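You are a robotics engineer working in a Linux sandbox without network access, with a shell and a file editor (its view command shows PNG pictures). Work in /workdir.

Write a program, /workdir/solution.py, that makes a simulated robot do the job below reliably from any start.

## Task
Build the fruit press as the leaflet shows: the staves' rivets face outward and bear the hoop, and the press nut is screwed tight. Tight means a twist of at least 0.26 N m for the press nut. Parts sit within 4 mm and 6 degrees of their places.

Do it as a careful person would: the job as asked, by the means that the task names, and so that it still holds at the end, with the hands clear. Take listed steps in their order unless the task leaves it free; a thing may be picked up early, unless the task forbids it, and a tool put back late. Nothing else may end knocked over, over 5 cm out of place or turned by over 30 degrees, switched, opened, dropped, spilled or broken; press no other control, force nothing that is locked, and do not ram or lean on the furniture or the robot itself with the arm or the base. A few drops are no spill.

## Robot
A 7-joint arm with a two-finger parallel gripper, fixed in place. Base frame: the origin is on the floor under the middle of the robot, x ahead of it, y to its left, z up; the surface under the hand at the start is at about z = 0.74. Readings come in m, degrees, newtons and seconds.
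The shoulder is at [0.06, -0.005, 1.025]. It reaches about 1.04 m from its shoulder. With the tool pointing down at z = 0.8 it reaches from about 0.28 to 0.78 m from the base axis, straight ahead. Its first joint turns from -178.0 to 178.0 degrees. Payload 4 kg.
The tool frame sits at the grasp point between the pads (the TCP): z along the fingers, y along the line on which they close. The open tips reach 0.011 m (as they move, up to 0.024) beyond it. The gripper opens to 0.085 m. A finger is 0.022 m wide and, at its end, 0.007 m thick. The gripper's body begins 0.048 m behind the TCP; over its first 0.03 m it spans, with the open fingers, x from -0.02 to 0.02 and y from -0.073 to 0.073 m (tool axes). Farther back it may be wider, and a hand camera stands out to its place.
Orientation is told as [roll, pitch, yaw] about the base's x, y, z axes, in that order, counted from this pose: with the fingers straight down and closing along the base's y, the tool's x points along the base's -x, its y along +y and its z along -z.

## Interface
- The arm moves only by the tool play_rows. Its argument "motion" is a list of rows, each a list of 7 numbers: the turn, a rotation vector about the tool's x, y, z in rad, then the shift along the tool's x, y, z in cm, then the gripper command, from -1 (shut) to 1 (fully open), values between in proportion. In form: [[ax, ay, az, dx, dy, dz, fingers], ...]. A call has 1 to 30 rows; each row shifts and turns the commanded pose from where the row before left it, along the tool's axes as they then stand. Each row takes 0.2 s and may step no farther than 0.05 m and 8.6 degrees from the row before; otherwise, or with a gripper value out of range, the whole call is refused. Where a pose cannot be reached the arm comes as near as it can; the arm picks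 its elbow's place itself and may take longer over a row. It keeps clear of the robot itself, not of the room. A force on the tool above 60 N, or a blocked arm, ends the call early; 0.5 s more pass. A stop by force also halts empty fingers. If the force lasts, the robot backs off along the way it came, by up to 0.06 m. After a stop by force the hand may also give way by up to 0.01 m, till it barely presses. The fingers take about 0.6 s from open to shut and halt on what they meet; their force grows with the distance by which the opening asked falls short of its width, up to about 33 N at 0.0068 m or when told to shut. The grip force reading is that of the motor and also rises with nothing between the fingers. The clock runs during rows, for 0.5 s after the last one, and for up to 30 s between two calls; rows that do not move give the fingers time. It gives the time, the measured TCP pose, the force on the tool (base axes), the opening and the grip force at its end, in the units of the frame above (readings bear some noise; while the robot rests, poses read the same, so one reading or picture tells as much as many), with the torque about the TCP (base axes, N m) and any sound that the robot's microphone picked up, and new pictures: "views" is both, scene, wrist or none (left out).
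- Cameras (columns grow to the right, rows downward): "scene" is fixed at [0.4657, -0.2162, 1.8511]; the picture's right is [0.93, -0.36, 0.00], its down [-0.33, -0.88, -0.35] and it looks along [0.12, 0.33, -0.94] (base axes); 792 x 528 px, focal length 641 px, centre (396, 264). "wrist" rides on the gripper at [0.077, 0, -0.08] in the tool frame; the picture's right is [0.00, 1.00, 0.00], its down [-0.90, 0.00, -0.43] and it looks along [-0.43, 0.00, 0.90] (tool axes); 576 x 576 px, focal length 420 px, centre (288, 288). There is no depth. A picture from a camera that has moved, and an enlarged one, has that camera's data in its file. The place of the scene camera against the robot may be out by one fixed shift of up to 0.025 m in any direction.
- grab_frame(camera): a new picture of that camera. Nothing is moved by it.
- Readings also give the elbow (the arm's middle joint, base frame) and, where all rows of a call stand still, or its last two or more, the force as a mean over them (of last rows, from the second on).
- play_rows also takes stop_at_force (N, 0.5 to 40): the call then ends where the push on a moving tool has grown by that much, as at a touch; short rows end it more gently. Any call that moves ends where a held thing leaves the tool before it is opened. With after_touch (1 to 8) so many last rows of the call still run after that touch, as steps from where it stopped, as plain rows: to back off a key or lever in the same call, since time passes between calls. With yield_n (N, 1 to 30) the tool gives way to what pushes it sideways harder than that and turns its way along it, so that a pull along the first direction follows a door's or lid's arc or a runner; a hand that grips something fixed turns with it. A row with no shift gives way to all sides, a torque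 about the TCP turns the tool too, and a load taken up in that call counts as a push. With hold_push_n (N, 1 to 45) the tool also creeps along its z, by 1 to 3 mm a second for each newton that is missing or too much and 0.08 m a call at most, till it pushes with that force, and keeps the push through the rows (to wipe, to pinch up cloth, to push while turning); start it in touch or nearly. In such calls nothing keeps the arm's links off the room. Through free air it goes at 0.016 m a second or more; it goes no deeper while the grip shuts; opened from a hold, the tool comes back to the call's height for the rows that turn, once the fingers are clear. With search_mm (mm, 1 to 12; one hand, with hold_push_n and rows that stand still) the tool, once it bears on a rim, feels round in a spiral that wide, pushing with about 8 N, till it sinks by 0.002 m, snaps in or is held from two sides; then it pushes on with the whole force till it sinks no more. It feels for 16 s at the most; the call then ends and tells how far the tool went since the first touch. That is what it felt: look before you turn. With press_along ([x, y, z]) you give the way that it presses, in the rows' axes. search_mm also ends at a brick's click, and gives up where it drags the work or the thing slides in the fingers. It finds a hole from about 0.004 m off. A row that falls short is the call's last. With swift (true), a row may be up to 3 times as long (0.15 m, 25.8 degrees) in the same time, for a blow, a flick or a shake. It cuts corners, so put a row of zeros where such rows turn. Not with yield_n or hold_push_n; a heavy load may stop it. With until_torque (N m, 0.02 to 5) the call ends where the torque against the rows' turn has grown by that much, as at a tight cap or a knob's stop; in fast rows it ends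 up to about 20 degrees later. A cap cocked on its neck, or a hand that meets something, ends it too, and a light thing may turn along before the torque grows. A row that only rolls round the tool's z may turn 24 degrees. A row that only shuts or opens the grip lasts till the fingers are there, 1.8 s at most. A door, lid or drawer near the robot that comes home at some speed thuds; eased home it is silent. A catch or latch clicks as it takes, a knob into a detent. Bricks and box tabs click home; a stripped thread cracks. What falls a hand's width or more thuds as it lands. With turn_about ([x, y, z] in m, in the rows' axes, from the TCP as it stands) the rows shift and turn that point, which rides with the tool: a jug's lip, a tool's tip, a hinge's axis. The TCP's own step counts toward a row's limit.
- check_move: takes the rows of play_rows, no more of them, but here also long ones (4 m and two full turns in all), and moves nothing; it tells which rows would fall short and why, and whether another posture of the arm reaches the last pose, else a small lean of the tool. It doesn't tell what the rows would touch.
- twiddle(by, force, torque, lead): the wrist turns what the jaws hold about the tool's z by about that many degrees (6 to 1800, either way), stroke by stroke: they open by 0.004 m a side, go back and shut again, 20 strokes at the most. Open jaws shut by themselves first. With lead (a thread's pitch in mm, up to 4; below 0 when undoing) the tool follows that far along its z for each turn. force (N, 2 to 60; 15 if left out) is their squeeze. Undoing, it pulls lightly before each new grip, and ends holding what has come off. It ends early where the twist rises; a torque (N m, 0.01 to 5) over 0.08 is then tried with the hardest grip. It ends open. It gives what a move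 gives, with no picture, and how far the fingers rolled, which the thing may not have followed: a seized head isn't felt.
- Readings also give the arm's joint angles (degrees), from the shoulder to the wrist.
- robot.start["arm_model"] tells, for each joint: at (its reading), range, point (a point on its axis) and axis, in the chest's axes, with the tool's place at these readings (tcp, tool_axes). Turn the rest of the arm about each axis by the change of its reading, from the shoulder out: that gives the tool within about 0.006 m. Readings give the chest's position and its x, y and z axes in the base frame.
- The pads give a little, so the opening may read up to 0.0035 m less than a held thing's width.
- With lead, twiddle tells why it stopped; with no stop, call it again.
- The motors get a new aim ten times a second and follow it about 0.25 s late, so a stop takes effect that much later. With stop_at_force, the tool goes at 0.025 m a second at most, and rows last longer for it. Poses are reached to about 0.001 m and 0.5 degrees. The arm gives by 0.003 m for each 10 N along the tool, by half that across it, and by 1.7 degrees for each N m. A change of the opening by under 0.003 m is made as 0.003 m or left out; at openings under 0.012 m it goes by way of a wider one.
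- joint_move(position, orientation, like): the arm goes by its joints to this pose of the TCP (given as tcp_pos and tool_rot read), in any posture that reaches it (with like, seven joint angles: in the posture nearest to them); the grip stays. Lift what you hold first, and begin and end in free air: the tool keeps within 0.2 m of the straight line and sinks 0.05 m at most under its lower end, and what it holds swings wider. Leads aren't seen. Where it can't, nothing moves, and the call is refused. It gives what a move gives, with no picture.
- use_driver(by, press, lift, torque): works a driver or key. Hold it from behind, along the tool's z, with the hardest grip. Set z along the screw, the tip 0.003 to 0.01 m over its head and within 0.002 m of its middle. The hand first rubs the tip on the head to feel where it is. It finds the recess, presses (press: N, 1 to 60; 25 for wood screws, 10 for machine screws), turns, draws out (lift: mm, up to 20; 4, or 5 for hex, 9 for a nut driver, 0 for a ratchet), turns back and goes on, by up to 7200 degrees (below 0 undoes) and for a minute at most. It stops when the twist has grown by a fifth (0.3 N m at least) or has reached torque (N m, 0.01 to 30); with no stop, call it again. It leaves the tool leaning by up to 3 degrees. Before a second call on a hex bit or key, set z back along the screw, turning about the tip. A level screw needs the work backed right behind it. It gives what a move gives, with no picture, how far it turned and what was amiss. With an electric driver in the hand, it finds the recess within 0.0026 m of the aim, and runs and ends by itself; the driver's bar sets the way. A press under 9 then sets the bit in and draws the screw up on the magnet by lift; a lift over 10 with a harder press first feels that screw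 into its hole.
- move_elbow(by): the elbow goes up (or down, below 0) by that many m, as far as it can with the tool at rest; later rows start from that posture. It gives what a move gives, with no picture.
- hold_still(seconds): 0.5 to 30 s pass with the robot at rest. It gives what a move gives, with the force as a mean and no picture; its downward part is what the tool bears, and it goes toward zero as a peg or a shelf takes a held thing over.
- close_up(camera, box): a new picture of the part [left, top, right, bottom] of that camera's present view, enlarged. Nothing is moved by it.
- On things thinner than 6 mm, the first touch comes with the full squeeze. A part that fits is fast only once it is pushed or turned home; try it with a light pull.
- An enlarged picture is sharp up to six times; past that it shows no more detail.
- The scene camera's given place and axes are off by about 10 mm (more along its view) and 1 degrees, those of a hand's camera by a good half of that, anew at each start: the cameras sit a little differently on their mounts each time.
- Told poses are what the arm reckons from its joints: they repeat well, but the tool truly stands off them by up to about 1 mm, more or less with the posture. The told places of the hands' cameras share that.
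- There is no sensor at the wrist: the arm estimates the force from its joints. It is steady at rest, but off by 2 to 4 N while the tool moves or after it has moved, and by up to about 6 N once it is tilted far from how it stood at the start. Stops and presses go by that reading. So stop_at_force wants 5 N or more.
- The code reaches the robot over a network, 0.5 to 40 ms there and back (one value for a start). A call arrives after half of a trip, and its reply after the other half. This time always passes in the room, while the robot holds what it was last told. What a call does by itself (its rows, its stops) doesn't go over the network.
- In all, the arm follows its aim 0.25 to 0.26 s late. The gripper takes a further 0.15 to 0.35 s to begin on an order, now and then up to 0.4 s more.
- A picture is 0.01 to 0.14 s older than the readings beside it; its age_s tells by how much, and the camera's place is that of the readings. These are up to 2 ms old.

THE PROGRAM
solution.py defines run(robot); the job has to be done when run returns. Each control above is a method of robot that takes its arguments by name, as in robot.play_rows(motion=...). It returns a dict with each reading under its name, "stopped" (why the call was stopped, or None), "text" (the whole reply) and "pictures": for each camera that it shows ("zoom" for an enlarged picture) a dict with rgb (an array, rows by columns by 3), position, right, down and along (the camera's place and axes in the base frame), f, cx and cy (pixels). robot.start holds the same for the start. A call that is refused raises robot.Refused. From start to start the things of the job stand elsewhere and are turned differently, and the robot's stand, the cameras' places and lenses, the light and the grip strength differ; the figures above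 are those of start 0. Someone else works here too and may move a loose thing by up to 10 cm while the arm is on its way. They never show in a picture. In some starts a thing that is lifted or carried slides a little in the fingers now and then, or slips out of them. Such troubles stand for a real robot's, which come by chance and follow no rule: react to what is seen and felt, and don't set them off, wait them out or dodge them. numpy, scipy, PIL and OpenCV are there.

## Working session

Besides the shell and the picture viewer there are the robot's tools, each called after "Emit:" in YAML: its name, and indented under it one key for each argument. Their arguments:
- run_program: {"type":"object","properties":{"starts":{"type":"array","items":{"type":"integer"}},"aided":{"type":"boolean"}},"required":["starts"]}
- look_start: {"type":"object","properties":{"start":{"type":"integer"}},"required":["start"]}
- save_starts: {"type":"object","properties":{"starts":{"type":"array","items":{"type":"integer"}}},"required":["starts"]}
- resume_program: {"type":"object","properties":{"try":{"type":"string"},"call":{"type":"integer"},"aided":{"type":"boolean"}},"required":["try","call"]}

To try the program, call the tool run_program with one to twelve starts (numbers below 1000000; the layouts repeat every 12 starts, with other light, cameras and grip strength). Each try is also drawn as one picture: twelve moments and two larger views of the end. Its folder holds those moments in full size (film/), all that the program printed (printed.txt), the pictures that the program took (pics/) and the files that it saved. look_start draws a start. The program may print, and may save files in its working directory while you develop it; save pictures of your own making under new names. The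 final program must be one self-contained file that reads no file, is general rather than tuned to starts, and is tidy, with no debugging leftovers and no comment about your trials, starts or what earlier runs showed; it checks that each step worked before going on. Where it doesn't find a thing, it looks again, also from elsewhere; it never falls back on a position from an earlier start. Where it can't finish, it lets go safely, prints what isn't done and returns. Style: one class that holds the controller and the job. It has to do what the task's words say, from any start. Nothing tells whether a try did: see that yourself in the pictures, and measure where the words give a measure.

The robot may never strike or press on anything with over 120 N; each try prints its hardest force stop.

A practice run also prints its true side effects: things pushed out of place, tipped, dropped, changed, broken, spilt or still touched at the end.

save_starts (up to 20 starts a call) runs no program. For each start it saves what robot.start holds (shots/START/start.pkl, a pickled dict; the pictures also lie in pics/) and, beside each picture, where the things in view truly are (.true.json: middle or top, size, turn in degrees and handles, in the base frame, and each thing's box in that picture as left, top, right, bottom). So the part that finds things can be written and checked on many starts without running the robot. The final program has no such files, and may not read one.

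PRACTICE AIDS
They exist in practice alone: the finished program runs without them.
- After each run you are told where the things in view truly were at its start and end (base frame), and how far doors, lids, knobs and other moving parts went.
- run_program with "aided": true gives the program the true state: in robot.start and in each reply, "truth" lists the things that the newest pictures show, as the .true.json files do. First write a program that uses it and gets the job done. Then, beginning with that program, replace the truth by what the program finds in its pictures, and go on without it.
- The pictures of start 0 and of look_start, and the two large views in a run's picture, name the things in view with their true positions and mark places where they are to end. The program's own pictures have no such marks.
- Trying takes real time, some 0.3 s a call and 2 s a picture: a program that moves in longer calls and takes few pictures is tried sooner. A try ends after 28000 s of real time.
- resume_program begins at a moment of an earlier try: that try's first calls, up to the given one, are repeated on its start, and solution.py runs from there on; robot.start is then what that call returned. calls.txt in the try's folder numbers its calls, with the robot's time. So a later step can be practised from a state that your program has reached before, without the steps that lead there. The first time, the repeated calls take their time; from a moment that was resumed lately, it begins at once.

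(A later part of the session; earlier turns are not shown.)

```bash
cd /workdir; cat src/55_plan.py src/70_job.py
```

```text
    # ------------------------------------------------------------ planning

    def headroom(self, kind, T, cloud):
        """How far a part has to rise from T to be well above what stands close by."""
        skin = apply(T, SHAPES[kind].cloud)
        near = cloud[np.abs(cloud[:, :2] - T[:2, 3]).max(1) < 0.15]
        close = np.isfinite(cKDTree(skin[::3, :2]).query(near[:, :2], distance_upper_bound=0.04)[0])
        return max(0.045, near[close, 2].max(initial=0) + 0.024 - skin[:, 2].min())

    def site(self, kind, T, cloud, name, cost=0.0, entry=0.0, drop=0.0, lifts=None):
        """A place where a part lies or may be put.

        entry is how far above T the part first meets what guides it, and drop how far below T it comes to rest."""
        far = np.linalg.norm(cloud[:, :2] - T[:2, 3], axis=1)
        cloud = cloud[far < np.interp(cloud[:, 2] - self.press[2, 3], (-0.03, 0.1), (0.2, 0.5))]
        lifts = lifts or [Z * self.headroom(kind, T, cloud)]
        return Record(kind=kind, T=T, name=name, cost=cost, entry=entry, drop=drop, lifts=lifts, cloud=cloud, known={})

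    def things_near(self, part):
        return [placed(PRESS, self.press)] + [placed(SHAPES[p.kind], p.T) for p in self.parts if p is not part and apart(p.T, part.T)[0] < 0.22]

    def source(self, part, T):
        """The site from which a loose part is taken if it lies at T; None if it cannot be lifted there."""
        cloud, first = self.world([part]).cloud, way_out(part.kind, T, self.things_near(part))
        if first is None:
            return None
        rise = self.headroom(part.kind, shift(*first) @ T, cloud) - 0.012
        return self.site(part.kind, T, cloud, 'source', lifts=[first, first + rise * Z])

    def vacant(self, part, T, margin):
        """Whether the part could come down to T without touching a loose part."""
        loose = [p for p in self.parts if p is not part and not p.fitted and apart(p.T, T)[0] < 0.3]
        solids = join(*[placed(SHAPES[p.kind], p.T) for p in loose])
        return all(gap_between(part.kind, shift(z=z) @ T, solids) > margin for z in (0, 0.02, 0.04, 0.07, 0.1))

    def seats(self, kind):
        """The places of a kind of part in the press; those of the blocks follow the plate's pegs."""
        base = self.press
        for plate in (p for p in self.parts if p.kind == 'plate' and p.fitted and kind == 'block'):
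            base = pose((*plate.T[:2, 3], self.press[2, 3])) @ turn(Z, heading(plate.T[:3, 0]))
        return seats_of(kind, base)

    def goal_sites(self, part):
        """The free places of a part in the press, in each way that it may be turned there."""
        kind, cloud, sites = part.kind, self.world([part]).cloud, []
        taken = [p.T[:3, 3] for p in self.parts if p.fitted and p.kind == kind and p is not part]
        for T in self.seats(kind):
            others = np.linalg.norm(np.reshape(taken, (-1, 3)) - T[:3, 3], axis=1)
            if others.min(initial=1) > 0.015 and self.vacant(part, T, MM):
                drop, entry = 5 * MM * (kind == 'washer'), (SEATS[kind][1] - SEATS[kind][0]) * MM + underside(kind, T)
                site = self.site(kind, shift(z=drop) @ T, cloud, 'press', entry=entry - drop, drop=drop)
                sites += [Record(**{**vars(site), 'T': site.T @ R, 'cost': 0.3 * (R[2, 2] * part.T[2, 2] < -0.5)}) for R in likenesses(kind)]
        return sites

    def rack_sites(self, part):
        """The free slots of the racks, for a stave with its rivet end up."""
        cloud, sites = self.world([part]).cloud, []
        for x, y in RACK_SLOTS:
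            T = self.press @ shift(x * MM, y * MM, BOARD + 55 * MM)
            if self.vacant(part, T, 6 * MM) and (part is self.held or part.T[2, 2] < 0.9 or apart(part.T, T)[0] > 0.015):
                site = self.site('stave', T, cloud, 'rack', entry=RACK_TOP - BOARD)
                sites += [site, Record(**{**vars(site), 'T': T @ turn(Z, np.pi)})]
        return sites

    def flat_sites(self, part, attitudes, margin=0.008):
        """Roomy spots on the bare board or table, in easy reach, for a part in each of the attitudes and turned all round."""
        kind, cloud, sites = part.kind, self.world([part]).cloud, []
        spots = apply(self.press, [(x, y, 0) for x in steps(0.52, 0.02) for y in steps(0.2, 0.02) + 0.06])
        spots[:, 2] = ground(self.press, spots)
        obstacles = cKDTree(cloud[:, :2])
        for R, k in itertools.product(attitudes, range(12)):
            R = turn(Z, k * np.pi / 6) @ R
            outline_points = apply(R, SHAPES[kind].cloud)[::len(SHAPES[kind].cloud) // 30, :2]
            room = obstacles.query(spots[:, None, :2] + outline_points, distance_upper_bound=0.1)[0].min(1)
            awkward = np.abs(np.linalg.norm(spots[:, :2], axis=1) - 0.56) / 0.2 + 3 * np.exp(-room / 0.025) + (spots[:, 2] < self.press[2, 3] + BOARD) * 0.3
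            for i in peaks(spots, (room > margin) / (1 + awkward), 0.12, 3):
                sites.append(self.site(kind, pose(spots[i] + Z * (underside(kind, R) + 3 * MM)) @ R, cloud, 'flat', 0.5 * awkward[i], drop=3 * MM))
        return sites

    def rough_costs(self, site, poses):
        """For many grasps at once, a lower bound of what it costs to use them at a site."""
        tools = site.T @ poses
        leans = np.arccos(np.clip(-tools[:, 2, 2], -1, 1))
        reach = np.linalg.norm(tools[:, :3, 3] - self.arm.lengths[2] * tools[:, :3, 2] - self.arm.shoulder, axis=1)
        return np.where((leans < STEEPEST) & (reach < 0.985 * sum(self.arm.lengths[:2])), site.cost + (leans / rad(65)) ** 2, np.inf)

    def access(self, site, grasp, width):
        """How deep a grasp may go at a site with a wide and with a narrow gap, and what reaching there costs."""
        T = site.T @ grasp
        key = (np.rint(T * 2000).astype(int).tobytes(), width)
        if key not in site.known:
            site.known[key] = self.try_access(site, T, width) or (-1, -1, np.inf)
        return site.known[key]

    def try_access(self, site, T, width):
        span = apply(T, hand_corners(width))
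        margin = 0.3 * MM if site.kind == 'washer' else 1.5 * MM
        depth = ((span[:, 2] - ground(self.press, span) - margin) / -T[2, 2]).min()
        local = apply(inv(T), site.cloud)
        heights, local = site.cloud[local[:, 2] > -0.3, 2], local[local[:, 2] > -0.3]
        narrow = min(depth, free_depth(local, width, NARROW_GAP))
        if narrow < DEPTHS[0]:
            return None
        there = T @ shift(z=min(narrow, 0.015))
        reached = [posture(self.arm, P) for P in (there, there @ shift(z=-STANDOFF), shift(*site.lifts[-1]) @ there)]
        if any(q is None or effort(q, reached[0][0]) > 1.2 for q, _ in reached):
            return None
        _, elbow, wrist = forward(self.arm, reached[0][0])
        forearm = shape(drums=np.r_[(elbow + wrist) / 2, unit(elbow - wrist), self.arm.lengths[1] / 2 + 0.04, 0.06])
        if distances(site.cloud[site.cloud[:, 2] > wrist[2] - 0.08], forearm).min(initial=1) < 0.01:
            return None
        above = local[heights > span[:, 2].min() - 0.03]
        for a, b in zip([np.zeros(3)] + site.lifts, site.lifts):
            for share in spread(0, 1, 0.009 / np.linalg.norm(b - a))[1:]:
                narrow = min(narrow, free_depth(above - (a + share * (b - a)) @ T[:3, :3], width, NARROW_GAP))
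        cost = 0.5 * max(strain for _, strain in reached)
        cost += 1.5 * sum(apart(T, P)[1] < rad(12) and (np.abs(apply(inv(T), P[:3, 3])) < (0.01, 0.01, 0.04)).all() for P in self.mishaps)
        if site.entry:
            cost += min(self.blindness(site, T @ shift(z=min(narrow, 0.008)), width) / (0.5 * MM), 6)
        return min(narrow, free_depth(local, width, WIDE_GAP)), narrow, cost

    def blindness(self, site, tool, width):
        """How far out the wrist camera may be about where the held part's foot is, just before it enters its guide."""
        raised = shift(z=site.entry + 7 * MM)
        tool, T = raised @ tool, raised @ site.T
        view = Record(eye=tool @ self.mount, f=self.focal * 288, centre=np.full(2, 288), size=np.full(2, 576), hand=placed(hand_in_view(width), tool))
        fitted = join(placed(only(RING, 'drums'), self.press), *[placed(only(SHAPES[p.kind], 'boxes'), p.T) for p in self.parts if p.fitted])
        t = trace(placed(only(body_of(site.kind), 'wire', 'rods', 'balls', 'boxes', 'drums'), T), view, fitted)

        def slides(points):
            return np.stack(np.broadcast_arrays(np.cross(tool[:3, 1], points - tool[:3, 3]), tool[:3, 0], tool[:3, 2]), -2)

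        J = dot(slides(t.points), ways_across(view, t)[:, None])
        foot = slides(T[:3, 3] - Z * underside(site.kind, T))[:, :2]
        return np.sqrt(np.trace(foot.T @ np.linalg.inv(J.T @ J / (0.5 * MM) ** 2 + np.diag(np.array([0.1, 0.005, 0.005]) ** -2)) @ foot))

    def transfer(self, source, targets, ceiling, onward=None, grasps=None):
        """The cheapest way, below the ceiling, to take a part from its source to one of the targets with one grasp.

        onward(target) is the cost of going on from there."""
        grasps, later = grasps or grasps_of(source.kind), {}
        least = grasps.costs.min(1)
        bounds = np.array([least + self.rough_costs(source, grasps.poses) + self.rough_costs(t, grasps.poses) for t in targets]).reshape(-1, len(least))
        queue = [(bounds[t, g], 0, t, g) for t, g in zip(*np.nonzero(bounds < ceiling))]
        heapq.heapify(queue)
        while queue:
            cost, stage, t, g = heapq.heappop(queue)
            if cost > ceiling:
                break
            wide, narrow, extra = self.access(source, grasps.poses[g], grasps.widths[g])
            limit = 1.0
            if stage:
                _, limit, more = self.access(targets[t], grasps.poses[g], grasps.widths[g])
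                extra += more
            holds = grasps.costs[g] + np.where(DEPTHS <= wide, 0, 0.6) + np.where(DEPTHS <= min(narrow, limit), 0, np.inf)
            depth = DEPTHS[np.argmin(holds)]
            if stage == 3 or (stage == 2 and onward is None):
                return Record(source=source, target=targets[t], grasp=grasps.poses[g] @ shift(z=depth), width=grasps.widths[g],
                              gap=WIDE_GAP if depth <= wide else NARROW_GAP, cost=cost)
            if stage == 2:
                later[t] = later[t] if t in later else onward(targets[t])
                extra += later[t]
            cost = bounds[t, g] - least[g] + holds.min() + extra
            if cost < ceiling:
                heapq.heappush(queue, (cost, stage + 1, t, g))
        return None

    def upright_sites(self, part):
        """Places where a part can wait, the right way up, for a better grasp."""
        if part.kind == 'stave':
            return self.rack_sites(part)
        return self.flat_sites(part, [UPSIDE_DOWN if part.T[2, 2] < 0 and part.kind not in ONE_WAY_UP else np.eye(4)])

    def lying_sites(self, part):
        return self.flat_sites(part, LYING.get(part.kind, []))

    def onward(self, targets, ceiling, otherwise=np.inf):
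        """A function that tells what it costs to go on from a site to the best of the targets."""
        def cost(site):
            move = self.transfer(Record(**{**vars(site), 'T': shift(z=-site.drop) @ site.T, 'cost': 0.0}), targets, ceiling)
            return 0.25 * move.cost if move else otherwise
        return cost

    def drag_for(self, part):
        """A short slide under the fingertips after which a part can be grasped."""
        things, cloud, spots = self.things_near(part), self.world([part]).cloud, self.flat_sites(part, [pose(axes=part.T[:3, :3])])
        for far, k in itertools.product((0.007, 0.014, 0.028, 0.05, 0.1, 0.16), range(8)):
            slide = far * bearing(heading(part.T[:3, 2]) + k * np.pi / 4)
            if not passable(part.kind, part.T, things, [unit(slide) * d for d in spread(0, far + 2 * MM, 7 * MM)], 0):
                continue
            after = self.source(part, shift(*slide) @ part.T)
            if after and (self.transfer(after, spots, 5.5) or self.transfer(after, spots, 5.5, grasps=rough_grasps(part.kind, after.T))):
                site = self.site(part.kind, part.T, cloud, 'drag', lifts=[slide])
                for T in pressing_poses(part.kind, part.T):
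                    if (self.try_access(site, T, 0.0) or (0, 0))[1] > 1.5 * MM:
                        return Record(part=part, tool=T, slide=slide, way='drag')
        return None

    def next_move(self, parts, their_turn=True):
        """The best move that brings one of the parts nearer to its place, or into it if it is their turn; None if there is none."""
        options = []
        for part in sorted(parts, key=lambda p: (p.setbacks // 2, not guided(p.kind, inv(self.press) @ p.T), -p.T[2, 3])):
            source = self.source(part, part.T)
            sites = [functools.cache(functools.partial(f, part)) for f in (self.goal_sites, self.upright_sites, self.lying_sites)]
            options += [(part, source, sites)] if source else []
        for stages in (((0, 4.0), (1, 4.5)), ((2, 5.5),), ((0, 8.0), (1, 8.0), (2, 9.0))):
            for (part, source, sites), (stage, ceiling) in itertools.product(options, stages):
                onward = self.onward(sites[stage - 1](), stages[0][1] - 1.5 * (len(stages) < 2)) if stage else None
                move = (stage or (part.sure and their_turn)) and self.transfer(source, sites[stage](), ceiling, onward)
                if move:
                    return Record(**vars(move), part=part, way='firm')
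        for part, source, sites in options:
            spots = self.flat_sites(part, [pose(axes=part.T[:3, :3])], 0.02)
            move = self.transfer(source, spots, 12.0, self.onward(sites[1](), 4.0, 1.5), rough_grasps(part.kind, part.T))
            if move:
                return Record(**vars(move), part=part, way='rough')
        return next(filter(None, map(self.drag_for, parts)), None)

    def refuge(self):
        """The best site at which the held part can be left with the grasp as it is."""
        part, grasp = self.held, inv(self.held.in_hand)
        sites = self.upright_sites(part) + self.lying_sites(part) if part.firm else []
        for sites in (sites, self.flat_sites(part, [pose(axes=part.T[:3, :3])], 0.02)):
            costs = [self.grasp_cost(site, grasp, self.reading['width']) for site in sites]
            if min(costs, default=np.inf) < np.inf:
                return sites[np.argmin(costs)]
        raise RuntimeError(f'there is nowhere to put the {part.kind} down')

    def grasp_cost(self, site, grasp, width):
        """What it costs to be at a site with a grasp that is no longer free to choose."""
        cost = self.rough_costs(site, grasp[None])[0]
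        _, depth, more = self.access(site, grasp, width) if cost < np.inf else (-1, -1, 0)
        return cost + more if depth > -1.5 * MM else np.inf

    # ------------------------------------------------------------ the job

    def due(self):
        """The kind of part whose turn it is; None once all are fitted."""
        return next((kind for kind, count in COUNTS.items() if sum(p.fitted and p.kind == kind for p in self.parts) < count), None)

    def search(self, part):
        """Looks for a part round the place where it was last, ever farther out."""
        part.searches += 1
        if part.searches > 2:
            return self.survey()
        place = part.T[:3, 3]
        self.look_round(np.r_[place[:2], min(place[2], ground(self.press, place) + 0.04)], 0.03 + 0.08 * part.searches, 3 + 3 * part.searches)

    def make_room(self, parts):
        """A move that takes another loose part out of the way of these, or of the press."""
        spots = np.array([p.T[:3, 3] for p in parts] + [self.press[:3, 3]])
        others = [(np.linalg.norm(spots - p.T[:3, 3], axis=1).min(), i) for i, p in enumerate(self.parts) if not p.fitted and not any(p is q for q in parts)]
        return next(filter(None, (self.next_move([self.parts[i]], False) for far, i in sorted(others) if far < 0.16)), None)

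    def advance(self):
        """Does the next thing that brings the job on; returns False if there is nothing that could."""
        kind = self.due()
        loose = [p for p in self.parts if p.kind == kind and not p.fitted]
        sought = [p for p in self.missing if p.searches < (3 if loose or p.kind != kind else 5)]
        doubtful = [p for p in loose if not p.sure and not p.inspected and abs(p.T[2, 2]) > 0.98]
        if self.held:
            self.put(self.refuge())
        elif kind is None:
            self.screw(next(p for p in self.parts if p.kind == 'press nut'))
        elif sought:
            self.search(sought[0])
        elif doubtful:
            self.inspect(doubtful[0])
        elif loose and (move := self.next_move(loose) or self.make_room(loose)):
            self.make(move)
        elif self.fresh_looks:
            self.fresh_looks -= 1
            self.survey()
        else:
            return False
        return True

    def assemble(self):
        """Fits the parts in the leaflet's order and tightens the nut, going on after whatever goes wrong."""
        for _ in range(MOST_STEPS):
            try:
                if self.tight or not self.advance():
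                    return
            except (RuntimeError, self.robot.Refused) as trouble:
                print('Setback:', trouble)
```

```bash
cd /workdir; cat src/60_act.py; cat dev/p1.py dev/harness.py dev/t2.py dev/both.sh dev/d5.py
```

```text
    # ------------------------------------------------------------ handling

    def in_place(self, part):
        """Whether a part sits in one of its places in the press; the nut's place is anywhere on the thread."""
        if part.kind == 'press nut':
            local = inv(self.press) @ part.T
            return guided(part.kind, local) and TIGHT_NUT - 4 * MM < local[2, 3] < (SEATS[part.kind][0] + 4) * MM
        return part.sure and any(apart(part.T, T)[0] < 3.2 * MM and min(apart(part.T, T @ R)[1] for R in likenesses(part.kind, 120)) < rad(5)
                                 for T in self.seats(part.kind))

    def confirm(self, part, view, least_credit=0.36):
        """Fits a part to a close view; raises if it is not where it was known to be."""
        blockers = self.world([part])
        in_press = np.linalg.norm((part.T - self.press)[:2, 3]) < 0.07
        give = (0.05,) * 3 + (0.002,) * 3 if part.views else (0.004, 0.004, 0.02) + ((3e-4, 3e-4, 6e-4) if in_press else (8e-4, 8e-4, 2e-4))
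        T, _ = fit(body_of(part.kind), part.T, [view] + part.views, (2, 1.2, 0.8), blockers, give)
        part.credit = edge_credit(part.kind, T, [view], blockers)
        if part.credit < least_credit:
            self.lose(part)
            raise RuntimeError(f'the {part.kind} is not where it was')
        part.T = T
        if part.kind == 'stave':
            read_rivet(part, [view], blockers)

    def measure_hold(self, view):
        """Finds how the held part sits between the fingers, where it may have slid or turned."""
        part, back, pivot = self.held, inv(view.tool), shift(z=0.012)
        own = Record(**{**vars(view), 'eye': self.mount, 'hand': placed(view.hand, back)})
        blockers = placed(only(self.world(), 'boxes', 'drums'), back)
        s = placed(body_of(part.kind), inv(pivot) @ part.in_hand)

        def settled(start, trust):
            T, _ = fit(s, start, [own], (2, 1.2, 0.8, 0.6), blockers, (0.002, 0.012, 0.002, 0.0008, 0.0001, 0.0008), 1e-6)
            T = T @ inv(pivot) @ part.in_hand
            alike = likeness('wood', [own], apply(T, CORES['stave'])[None], blockers, 1)[0] if part.kind == 'stave' else 1
            return edge_credit(part.kind, T, [own], blockers, trust) * min(1, 0.3 + 0.8 * alike), T

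        slides, best = twist_grid(ry=rad(steps(14, 2)), x=steps(0.015, 0.0015), z=steps(0.015, 0.0015)), settled(pivot, 0.7)
        needed = best[0] + 0.06
        for start in [pivot @ turn(Y, angle) for angle in rad([0, -30, 30]) if needed < 0.82]:
            scores = rate(s, start, [own], slides, 1.0 * MM, blockers)
            for i in peaks(slides * (0, 0.05, 0, 1, 0, 1), scores, 4 * MM, 6):
                credit_there, T = settled(nudged(start, slides[i]), 0.2)
                worth = credit_there - 5 * np.linalg.norm(slides[i, 3:])
                needed, best = (worth, (credit_there, T)) if worth > needed else (needed, best)
        part.credit, part.in_hand = best

    def check_grip(self):
        """Raises if the held part has left the fingers."""
        part = self.held
        part.T = self.tool @ part.in_hand
        if self.reading['width'] < max(part.width - 5 * MM, 0.4 * part.width):
            self.lose(part)
            raise RuntimeError(f'the {part.kind} has slipped out of the fingers')

    def withdraw(self):
        """Draws the open hand back along its axis."""
        self.inch(self.tool @ shift(z=-0.02), 0.007)
        self.glide(self.aim @ shift(z=0.02 - STANDOFF))

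    def close_in(self, T):
        """Slides the open fingers gently up to a grasp; returns whether they got there."""
        self.inch(T @ shift(z=-0.03), 0.02)
        if self.inch(T @ shift(z=-0.008), 0.005, 8) or self.inch(T @ shift(z=-0.008), 0.002, 6):
            self.inch(T, 0.002, 6)
        return (inv(T) @ self.tool)[2, 3] > -3 * MM

    def take(self, move):
        """Closes the fingers on a part; returns False if a close look shows that the move has to be planned anew."""
        part, planned, sure = move.part, move.part.T @ move.grasp, move.part.sure
        self.set_opening(move.width + 2 * move.gap)
        self.travel(planned @ shift(z=-STANDOFF))
        self.confirm(part, self.snap())
        T = part.T @ move.grasp
        if apart(T, planned)[0] > 2.5 * MM or apart(T, planned)[1] > rad(10) or sure > part.sure:
            return False
        if not self.close_in(T):
            self.withdraw()
            self.lose(part)
            raise RuntimeError(f'the fingers met something on their way to the {part.kind}')
        off = twist_between(np.eye(4), inv(T) @ self.tool)
        self.grip(0)
        part.firm = move.way == 'firm'
        if not max(1.5 * MM, part.firm * (move.width - 4.5 * MM)) < self.reading['width'] < move.width + 2.5 * MM:
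            self.grip(move.width + 2 * move.gap)
            self.withdraw()
            self.lose(part)
            raise RuntimeError(f'the fingers did not close on the {part.kind} as they should')
        self.held, part.views, part.fitted, part.width = part, [], False, move.width if part.firm else 8 * MM
        part.in_hand = inv(move.grasp @ nudged(np.eye(4), off * (0, 1, 0, 1, 0, 1)))
        return True

    def lift(self, source):
        start = self.tool
        for lift, step, force in zip(source.lifts, (0.004, 0.012), (20, None)):
            self.inch(shift(*lift) @ start, step, force)
            self.check_grip()

    def sight(self, site, view):
        """The site's pose as the view shows it, going by the socket, slot, pegs or spindle that is to take the part."""
        held, on_pegs = self.held, (self.held.kind, site.name) == ('block', 'press')
        guides = join(placed(PRESS, self.press), *[placed(SHAPES[p.kind], p.T) for p in self.parts if p.fitted])
        if on_pegs:
            guides.wire = join(*[placed(SHAPES[p.kind], p.T) for p in self.parts if p.fitted and p.kind in ('plate', 'block')]).wire
        mouth = site.T[:3, 3] + Z * (site.entry - underside(held.kind, site.T))
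        guides.wire = guides.wire[np.linalg.norm(guides.wire[:, :3] - mouth, axis=1) < 0.11]
        blockers = join(placed(SHAPES[held.kind], view.tool @ held.in_hand), *[placed(SHAPES[p.kind], p.T) for p in self.parts if not p.fitted and p is not held])
        give = (1e-5, 1e-5, 0.01 if on_pegs else 1e-5, 0.0004, 0.0004, 0.0001)
        return fit(placed(guides, shift(*-mouth)), shift(*mouth), [view], (1.5, 1.0, 0.7), blockers, give, 1e-6)[0] @ shift(*-mouth) @ site.T

    def bring(self, T, height, step, force=None):
        """Moves the held part to this height above the pose T; returns the height at which it then is."""
        self.inch(shift(z=height) @ T @ inv(self.held.in_hand), step, force)
        self.check_grip()
        return self.held.T[2, 3] - T[2, 3]

    def insert(self, site):
        """Lowers the held part into its socket or slot or onto its spindle or pegs, feeling round if it does not go in."""
        toward = unit((self.tool @ self.mount)[:3, 2] * (1, 1, 0) + 1e-6 * X)
        self.bring(site.T, site.entry + 0.022, 0.015)
        for along, across in PROBES:
            self.bring(site.T, site.entry + 0.007, 0.005, 8)
            view = self.snap()
            self.measure_hold(view)
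            T = shift(*(along * toward + across * np.cross(Z, toward)) * MM) @ self.sight(site, view)
            inside = max(site.entry - 0.009, 0.002)
            legs = ((site.entry + 0.0045, 0.002), (site.entry + 0.002, 0.002), (inside, 0.001))
            if all(self.bring(T, height, step, 6) < height + 2.5 * MM for height, step in legs):
                break
        else:
            return False
        T = shift(*(self.held.T[:3, 3] - T[:3, 3]) * (0.5, 0.5, 0)) @ T
        for force in (10, 14, 18):
            if self.held.T[2, 3] - T[2, 3] > 0.007:
                self.bring(T, 0.004, 0.005, force)
        return -5.5 * MM < self.bring(T, -0.007 - site.drop, 0.001, 7) + site.drop < 3.5 * MM + site.drop

    def lay(self, site):
        """Lowers the held part onto the bare board or table; returns whether it got there."""
        self.bring(site.T, 0.03, 0.012, None if self.held.firm else 8)
        self.bring(site.T, 0.006, 0.005, 8)
        return self.bring(site.T, -0.007, 0.0015, 5) < (2 * MM if self.held.firm else 0.02)

    def release(self):
        part, self.held = self.held, None
        self.grip(self.reading['width'] + 2 * NARROW_GAP + 2 * MM)
        self.withdraw()
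        return part

    def put(self, site):
        """Carries the held part to a site and leaves it there; raises, still holding it, if it does not go in."""
        part, hover = self.held, shift(*site.lifts[-1]) @ site.T
        self.travel(hover @ inv(part.in_hand))
        self.check_grip()
        if part.firm:
            self.measure_hold(self.snap())
            part.firm = part.credit > 0.52
        hand = join(hand_at(self.reading['width']), hand_at(self.reading['width'] + 2 * NARROW_GAP))
        way_down = [shift(z=z) @ site.T @ inv(part.in_hand) for z in spread(0, site.lifts[-1][2], 0.01)]
        if (site.entry and not part.firm) or not all(self.reachable(T, hand, site.cloud, 0) for T in way_down):
            raise RuntimeError(f'the {part.kind} has slid too far in the fingers')
        if not (self.insert(site) if site.entry else self.lay(site)):
            self.mishaps.append(site.T @ inv(part.in_hand))
            self.bring(hover, 0, 0.008)
            raise RuntimeError(f'the {part.kind} does not go in')
        part.T = shift(z=-site.drop) @ site.T
        self.release()
        if part.firm:
            self.confirm(part, self.snap(), 0.36 if site.name == 'press' else 0.56)
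            part.fitted = self.in_place(part)
        else:
            self.lose(part)

    def drag(self, move):
        """Slides a part along the ground under the shut fingertips."""
        self.set_opening(0)
        self.travel(move.tool @ shift(z=-STANDOFF))
        self.confirm(move.part, self.snap())
        self.inch(move.tool @ shift(z=-0.008), 0.02)
        self.inch(move.tool @ shift(z=0.006), 0.001, 6)
        self.play(between(self.aim, shift(*move.slide) @ self.aim, 0.003), free=False, stop_at_force=20)
        self.withdraw()
        self.mishaps.append(move.tool)
        move.part.T = shift(*move.slide) @ move.part.T
        self.lose(move.part)

    def make(self, move):
        """Carries out a move; a grasp that leads to trouble, or round in circles, is noted to be shunned."""
        part = move.part
        tool, part.moves, part.inspected = part.T @ move.grasp, part.moves + 1, False
        self.mishaps.append(tool)
        try:
            if move.way == 'drag':
                self.drag(move)
            elif self.take(move):
                self.lift(move.source)
                self.put(move.target)
        except RuntimeError:
            part.setbacks += 1
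            raise
        if part.moves < 6:
            self.mishaps.pop()

    def nut_grasp(self, nut):
        """The upright grasp across the nut's bar from which the wrist can turn clockwise the farthest."""
        grasps = [turn(Z, angle) @ pose(0.016 * Z, DOWN) for angle in (0, np.pi)]
        rolls = [-np.inf if q is None else q[6] for q, _ in (posture(self.arm, nut.T @ grasp) for grasp in grasps)]
        return Record(part=nut, grasp=grasps[np.argmax(rolls)], width=32 * MM, gap=WIDE_GAP, way='firm')

    def wind(self, angle, rows, **options):
        """Turns the held nut clockwise; returns whether it went all the way."""
        start = self.tool
        self.play([self.aim @ turn(Z, angle * (k + 1) / rows) for k in range(rows)], free=False, **options)
        return apart(start @ turn(Z, angle), self.tool)[1] < rad(4)

    def screw(self, nut):
        """Gives the nut up to half a turn, and notes when it has become tight."""
        nut.T = pose((*self.press[:2, 3], max(nut.T[2, 3], self.press[2, 3] + TIGHT_NUT))) @ turn(Z, heading(nut.T[:3, 0]))
        if not self.take(self.nut_grasp(nut)):
            return
        room = rad(self.reading['joint angles'][6] + 150)
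        if not self.wind(np.clip(room, 0.5, np.pi), 30, hold_push_n=8, until_torque=0.55):
            for _ in range(10):
                self.settle()
                self.tight = self.reading['moment'][2] > TIGHT_TWIST
                if self.tight or not self.wind(rad(4), 2):
                    break
        self.check_grip()
        self.release()
        nut.fitted = True
from lib import *
load('99')
def offline(s):
    d=pickle.load(open(f'/workdir/data/s{s}.pkl','rb'))
    B=PressBuilder(Record(start=pickle.load(open(f'/workdir/shots/{s}/start.pkl','rb'))))
    B.press,B.mount=d['press'],d['mount'];B.surroundings=shape(cloud=pickle.load(open(f'/workdir/data/b{s}.pkl','rb')))
    B.parts=[Record(**p,setbacks=0,signs=np.zeros(4)) for p in pickle.load(open(f'/workdir/data/f{s}.pkl','rb'))]
    return B
def tell(B,m):
    if m.way=='drag': return f"drag {np.round(m.slide*1000)} l{np.degrees(lean(-m.tool[:3,2])):.0f}"
    a,b=m.part.T@m.grasp,m.target.T@m.grasp
    return f"{m.part.kind[:5]}>{m.target.name}{'' if m.way=='firm' else ' ROUGH'} c{m.cost:.1f} w{m.width*1000:.0f} g{m.gap*1000:.0f} l{np.degrees(lean(-a[:3,2])):.0f}/{np.degrees(lean(-b[:3,2])):.0f}"+('S' if m.source.lifts[0][2]<.99*np.linalg.norm(m.source.lifts[0]) else '')
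if __name__=='__main__':
  for s in map(int,sys.argv[1:]):
    B=offline(s);out=[];n=0;t0=time.time()
    for kind in COUNTS:
        for _ in range(45):
            todo=[p for p in B.parts if p.kind==kind and not p.fitted]
            if not todo: break
            t=time.time();m=B.next_move(todo)
            if not m:
                out.append(f'!!!{kind} x{len(todo)} {[(i,round(float(np.hypot(*p.T[:2,3])),2)) for i,p in enumerate(B.parts) if any(p is q for q in todo)]} {time.time()-t:.0f}s')
                for p,T in zip(todo,seats_of(kind,B.press)):p.T=T;p.fitted=True
                break
            n+=1
            if m.way!='firm' or m.cost>4 or time.time()-t>9: out.append(f"#{[p is m.part for p in B.parts].index(True)} "+tell(B,m)+f' {time.time()-t:.0f}s')
            if m.way=='drag': m.part.T=shift(*m.slide)@m.part.T;continue
            m.part.T=m.target.T;m.part.fitted=m.target.name=='press';m.part.sure=True
            if m.target.name=='flat':
                T=m.part.T
                if m.way=='rough' and kind=='stave':
                    R=LYING['stave'][int(T[2,1]<0)];R=turn(Z,heading(T[:3,2])-heading(R[:3,2]))@R
                    m.part.T=pose((*T[:2,3],ground(B.press,T[:3,3])+underside(kind,R)))@R
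                else: m.part.T=shift(z=-.003)@T
    print(s,n,f'{time.time()-t0:.0f}s',' | '.join(out),flush=True)
import fcntl,ctypes,resource,time,pickle,traceback,os
def dumpview(v): return dict(rgb=v.rgb,f=v.f,centre=v.centre,eye=v.eye,tool=getattr(v,'tool',None),hand=vars(v.hand),grey=v.grey)
def undumpview(v):
    w=make_view(dict(rgb=v['rgb'],f=v['f'],cx=v['centre'][0]+.5,cy=v['centre'][1]+.5),v['eye'],Record(**v['hand']),v['grey']);w.tool=v['tool'];return w
class Spy:
    def __init__(s,robot,n=0): s.robot=robot;s.start=robot.start;s.Refused=robot.Refused;s.n=n;s.pics=0;s.truth=[]
    def __getattr__(s,name):
        def f(**k):
            t0=time.time();r=getattr(s.robot,name)(**k);s.n+=1;SPENT[name]=SPENT.get(name,0)+time.time()-t0
            if r.get('truth'): s.truth=r['truth']
            if r.get('pictures'): s.pics+=1
            if name=='hold_still' and abs(r['moment'][2])>.4: LOG('   hold Mz',r['moment'][2])
            if name=='play_rows':
                LOG(f"   #{s.n} r{len(k['motion'])} {' '.join(f'{a[:6]}={b}' for a,b in k.items() if a!='motion')} t{r['clock']} F{r['wrist_force']} Mz{r['moment'][2]} w{r['width']*1000:.1f} z{r['tcp_pos'][2]} {(r['stopped'] or '')[:70]} {r.get('sound') or ''}")
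            return r
        return f
def LOG(*a):
    with open('log.txt','a') as f: print(*a,file=f)
def mm(v): return np.round(np.asarray(v)*1000,1).tolist()
def dtw(A,B):
    t=twist_between(A,B);return f'{np.round(np.degrees(t[:3]),1).tolist()} {mm(t[3:])}'
class Dev(PressBuilder):
    def light_state(s):
        d={k:v for k,v in vars(s).items() if k not in('robot','views','reading')}
        d['reading']={k:v for k,v in s.reading.items() if k not in('pictures','truth')}
        d['parts']=[Record(**{**vars(p),'views':[],'is_held':p is s.held}) for p in s.parts];d['missing']=[Record(**{**vars(p),'views':[]}) for p in s.missing];d['held']=None
        d['surroundings']=shape(cloud=s.surroundings.cloud.astype(np.float32))
        return d
    def checkpoint(s,tag=''):
        d=s.light_state();os.makedirs('ck',exist_ok=True)
        for p,q in zip(s.parts,d['parts']):
            for v in p.views[:6]:
                if not hasattr(v,'file'):
                    v.file=os.path.abspath(f'ck/v{s.robot.n}_{id(v)}.pkl');pickle.dump(dumpview(v),open(v.file,'wb'))
                q.views.append(v.file)
        d['n']=s.robot.n;pickle.dump(d,open(f'ck/{s.robot.n}.pkl','wb'));LOG(f'CHECKPOINT {s.robot.n} {tag} clock {s.reading["clock"]} real {time.time()-T0:.0f} cpu {time.process_time():.0f} rss {resource.getrusage(0).ru_maxrss//1024} { {k[:4]:round(v) for k,v in SPENT.items()} }')
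    def snap(s,box=None):
        v=super().snap(box)
        if s.parts and KEEP:
            os.makedirs('ck',exist_ok=True);d=s.light_state();d['surroundings']=shape();pickle.dump((dumpview(v),d,s.robot.truth),open(f'ck/p{s.robot.n}.pkl','wb'))
        return v
    def confirm(s,part,view,*a):
        T=part.T
        try: super().confirm(part,view,*a)
        finally: LOG(f'  p{s.robot.n} confirm {part.kind} credit {part.credit:.2f} {dtw(T,part.T)}',part.signs.round(1) if part.kind=='stave' else '')
    def measure_hold(s,view):
        T=s.held.in_hand;super().measure_hold(view);LOG(f'  p{s.robot.n} hold credit {s.held.credit:.2f} {dtw(T,s.held.in_hand)}')
    def sight(s,site,view):
        T=super().sight(site,view);LOG(f'  p{s.robot.n} sight {mm(T[:3,3]-site.T[:3,3])}');return T
    def bring(s,T,height,step,force=None):
        h=super().bring(T,height,step,force);LOG(f'  bring {height*1000:.1f} -> {dtw(T,s.held.T)}');return h
    def take_stock(s,views,centre,reach):
        n=[p for p in s.parts];os.makedirs('ck',exist_ok=True)
        for v in views:
            v.file=os.path.abspath(f'ck/v{s.robot.n}_{id(v)}.pkl');pickle.dump(dumpview(v),open(v.file,'wb'))
        pickle.dump(([v.file for v in views],centre,reach,s.light_state()),open(f'ck/s{s.robot.n}.pkl','wb'))
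        with open('/tmp/stock.lock','w') as lock:
            fcntl.flock(lock,fcntl.LOCK_EX);super().take_stock(views,centre,reach);ctypes.CDLL('libc.so.6').malloc_trim(0)
        LOG(f'  stock s{s.robot.n} {len(views)} views; new',[(p.kind[:5],round(float(p.credit),2),np.round(1000*apply(inv(s.press),p.T[:3,3])).astype(int).tolist(),int(p.sure),int(p.fitted)) for p in s.parts if not any(p is q for q in n)],'lacking',{k:v for k,v in s.lacking().items() if v})
    def make(s,m):
        if m.way=='drag': t=f"drag {mm(m.slide)} l{np.degrees(lean(-m.tool[:3,2])):.0f}"
        else:
            a,b=m.part.T@m.grasp,m.target.T@m.grasp
            t=f"{m.part.kind}>{m.target.name} {m.way} c{m.cost:.1f} w{m.width*1000:.0f} g{m.gap*1000:.0f} l{np.degrees(lean(-a[:3,2])):.0f}/{np.degrees(lean(-b[:3,2])):.0f} sure {m.part.sure} to {mm(apply(inv(s.press),m.target.T[:3,3]))}"
        s.checkpoint();LOG('MOVE',t,'from',mm(apply(inv(s.press),m.part.T[:3,3])))
        super().make(m)
    def advance(s):
        try: return super().advance()
        except Exception as e:
            LOG('TROUBLE',s.robot.n,repr(e))
            if not isinstance(e,(RuntimeError,s.robot.Refused)): LOG(traceback.format_exc())
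            raise
    def screw(s,n): s.checkpoint();LOG('SCREW',mm(n.T[2,3]-s.press[2,3]));super().screw(n)
    def search(s,p): s.checkpoint();LOG('SEARCH',p.kind,p.searches,mm(apply(inv(s.press),p.T[:3,3])));super().search(p)
    def inspect(s,p): s.checkpoint();LOG('INSPECT',p.signs.round(1),mm(apply(inv(s.press),p.T[:3,3])));super().inspect(p)
    def refuge(s): s.checkpoint();r=super().refuge();LOG('REFUGE',r.name,mm(apply(inv(s.press),r.T[:3,3])));return r
    def next_move(s,parts,*a):
        t=time.process_time();m=super().next_move(parts,*a)
        if not m: s.checkpoint();LOG('NOMOVE',[p.kind for p in parts],round(time.process_time()-t))
        return m
def restore(d,robot=None):
    B=Dev.__new__(Dev);B.__dict__.update(d);B.views=[];B.robot=robot;B.surroundings=shape(cloud=B.surroundings.cloud.astype(float))
    cache={}
    for p in B.parts:
        for f in p.views:
            if f not in cache: cache[f]=undumpview(pickle.load(open(f,'rb')));cache[f].file=f
        p.views=[cache[f] for f in p.views]
        if p.is_held: B.held=p
    return B
def begin(robot,path=None):
    if path is None: return Dev(Spy(robot))
    d=pickle.load(open(path,'rb'));return restore(d,Spy(robot,d['n']))
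SPENT={};T0=time.time();KEEP=True
def run(robot):
    B=begin(robot);B.locate_press();B.survey();B.checkpoint('surveyed')
    B.assemble()
    B.checkpoint('end');print('due',B.due(),'tight',B.tight)
export OMP_NUM_THREADS=1 OPENBLAS_NUM_THREADS=1
python3 $1 0 1 2 3 4 5 > ../tmp/o1 2>&1 & python3 $1 6 7 8 9 10 11 > ../tmp/o2 2>&1; wait; cat ../tmp/o1 ../tmp/o2
from lib import *
load('50')
for s in map(int,sys.argv[1:]):
    d=dataset(s);W=placed(PRESS,d.press);grey=board_tint(d.views,d.press)
    for v in d.views:v.grey=grey
    t=time.time();F=detect(d.views,d.press,W,COUNTS,apply(d.press,(0,.06,0)),(.62,.28));out=[]
    sc=make_view(d.scene,camera_pose(d.scene));sc.grey=board_tint([sc],d.press);back=backdrop(d.views+[sc],d.press)
    pickle.dump([{k:v for k,v in vars(p).items() if k!='views'} for p in F],open(f'/workdir/data/f{s}.pkl','wb'));pickle.dump(back.cloud,open(f'/workdir/data/b{s}.pkl','wb'))
    tr=truths(d)
    for p in F:
        c=apply(p.T,(0,.003,0)) if p.kind=='stave' else p.T[:3,3]
        e,th=min([(np.linalg.norm(c-c_),th) for k,c_,th in tr if k==p.kind]+[(1,None)],key=lambda x:x[0])
        if p.kind=='stave':
            dt=np.degrees(lean(p.T[:3,2]))-th['tilt']
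            out.append(f'{p.credit:.2f}'+('' if p.sure else '?')+('' if e<.0022 and abs(dt)<2.5 else f'!!{e*1000:.0f}/{dt:.0f}'))
        elif e>.0025 and e!=1: out.append(f'{p.kind[:2]}!!{e*1000:.0f}')
    print(s,f'{time.time()-t:.0f}s',len(F),' '.join(out),flush=True)
```

```bash
cd /workdir/dev; sed -i 's/B.parts=\[Record(\*\*p,setbacks=0,signs=np.zeros(4)) for p in/B.parts=[Record(**p) for p in/' p1.py; (sh both.sh d5.py; sh both.sh p1.py) 2>&1 | cut -c1-900
```

```text
Still running in the background as job /tmp/bash_jobs.1000/1e2753335980 (pid 1832).
```

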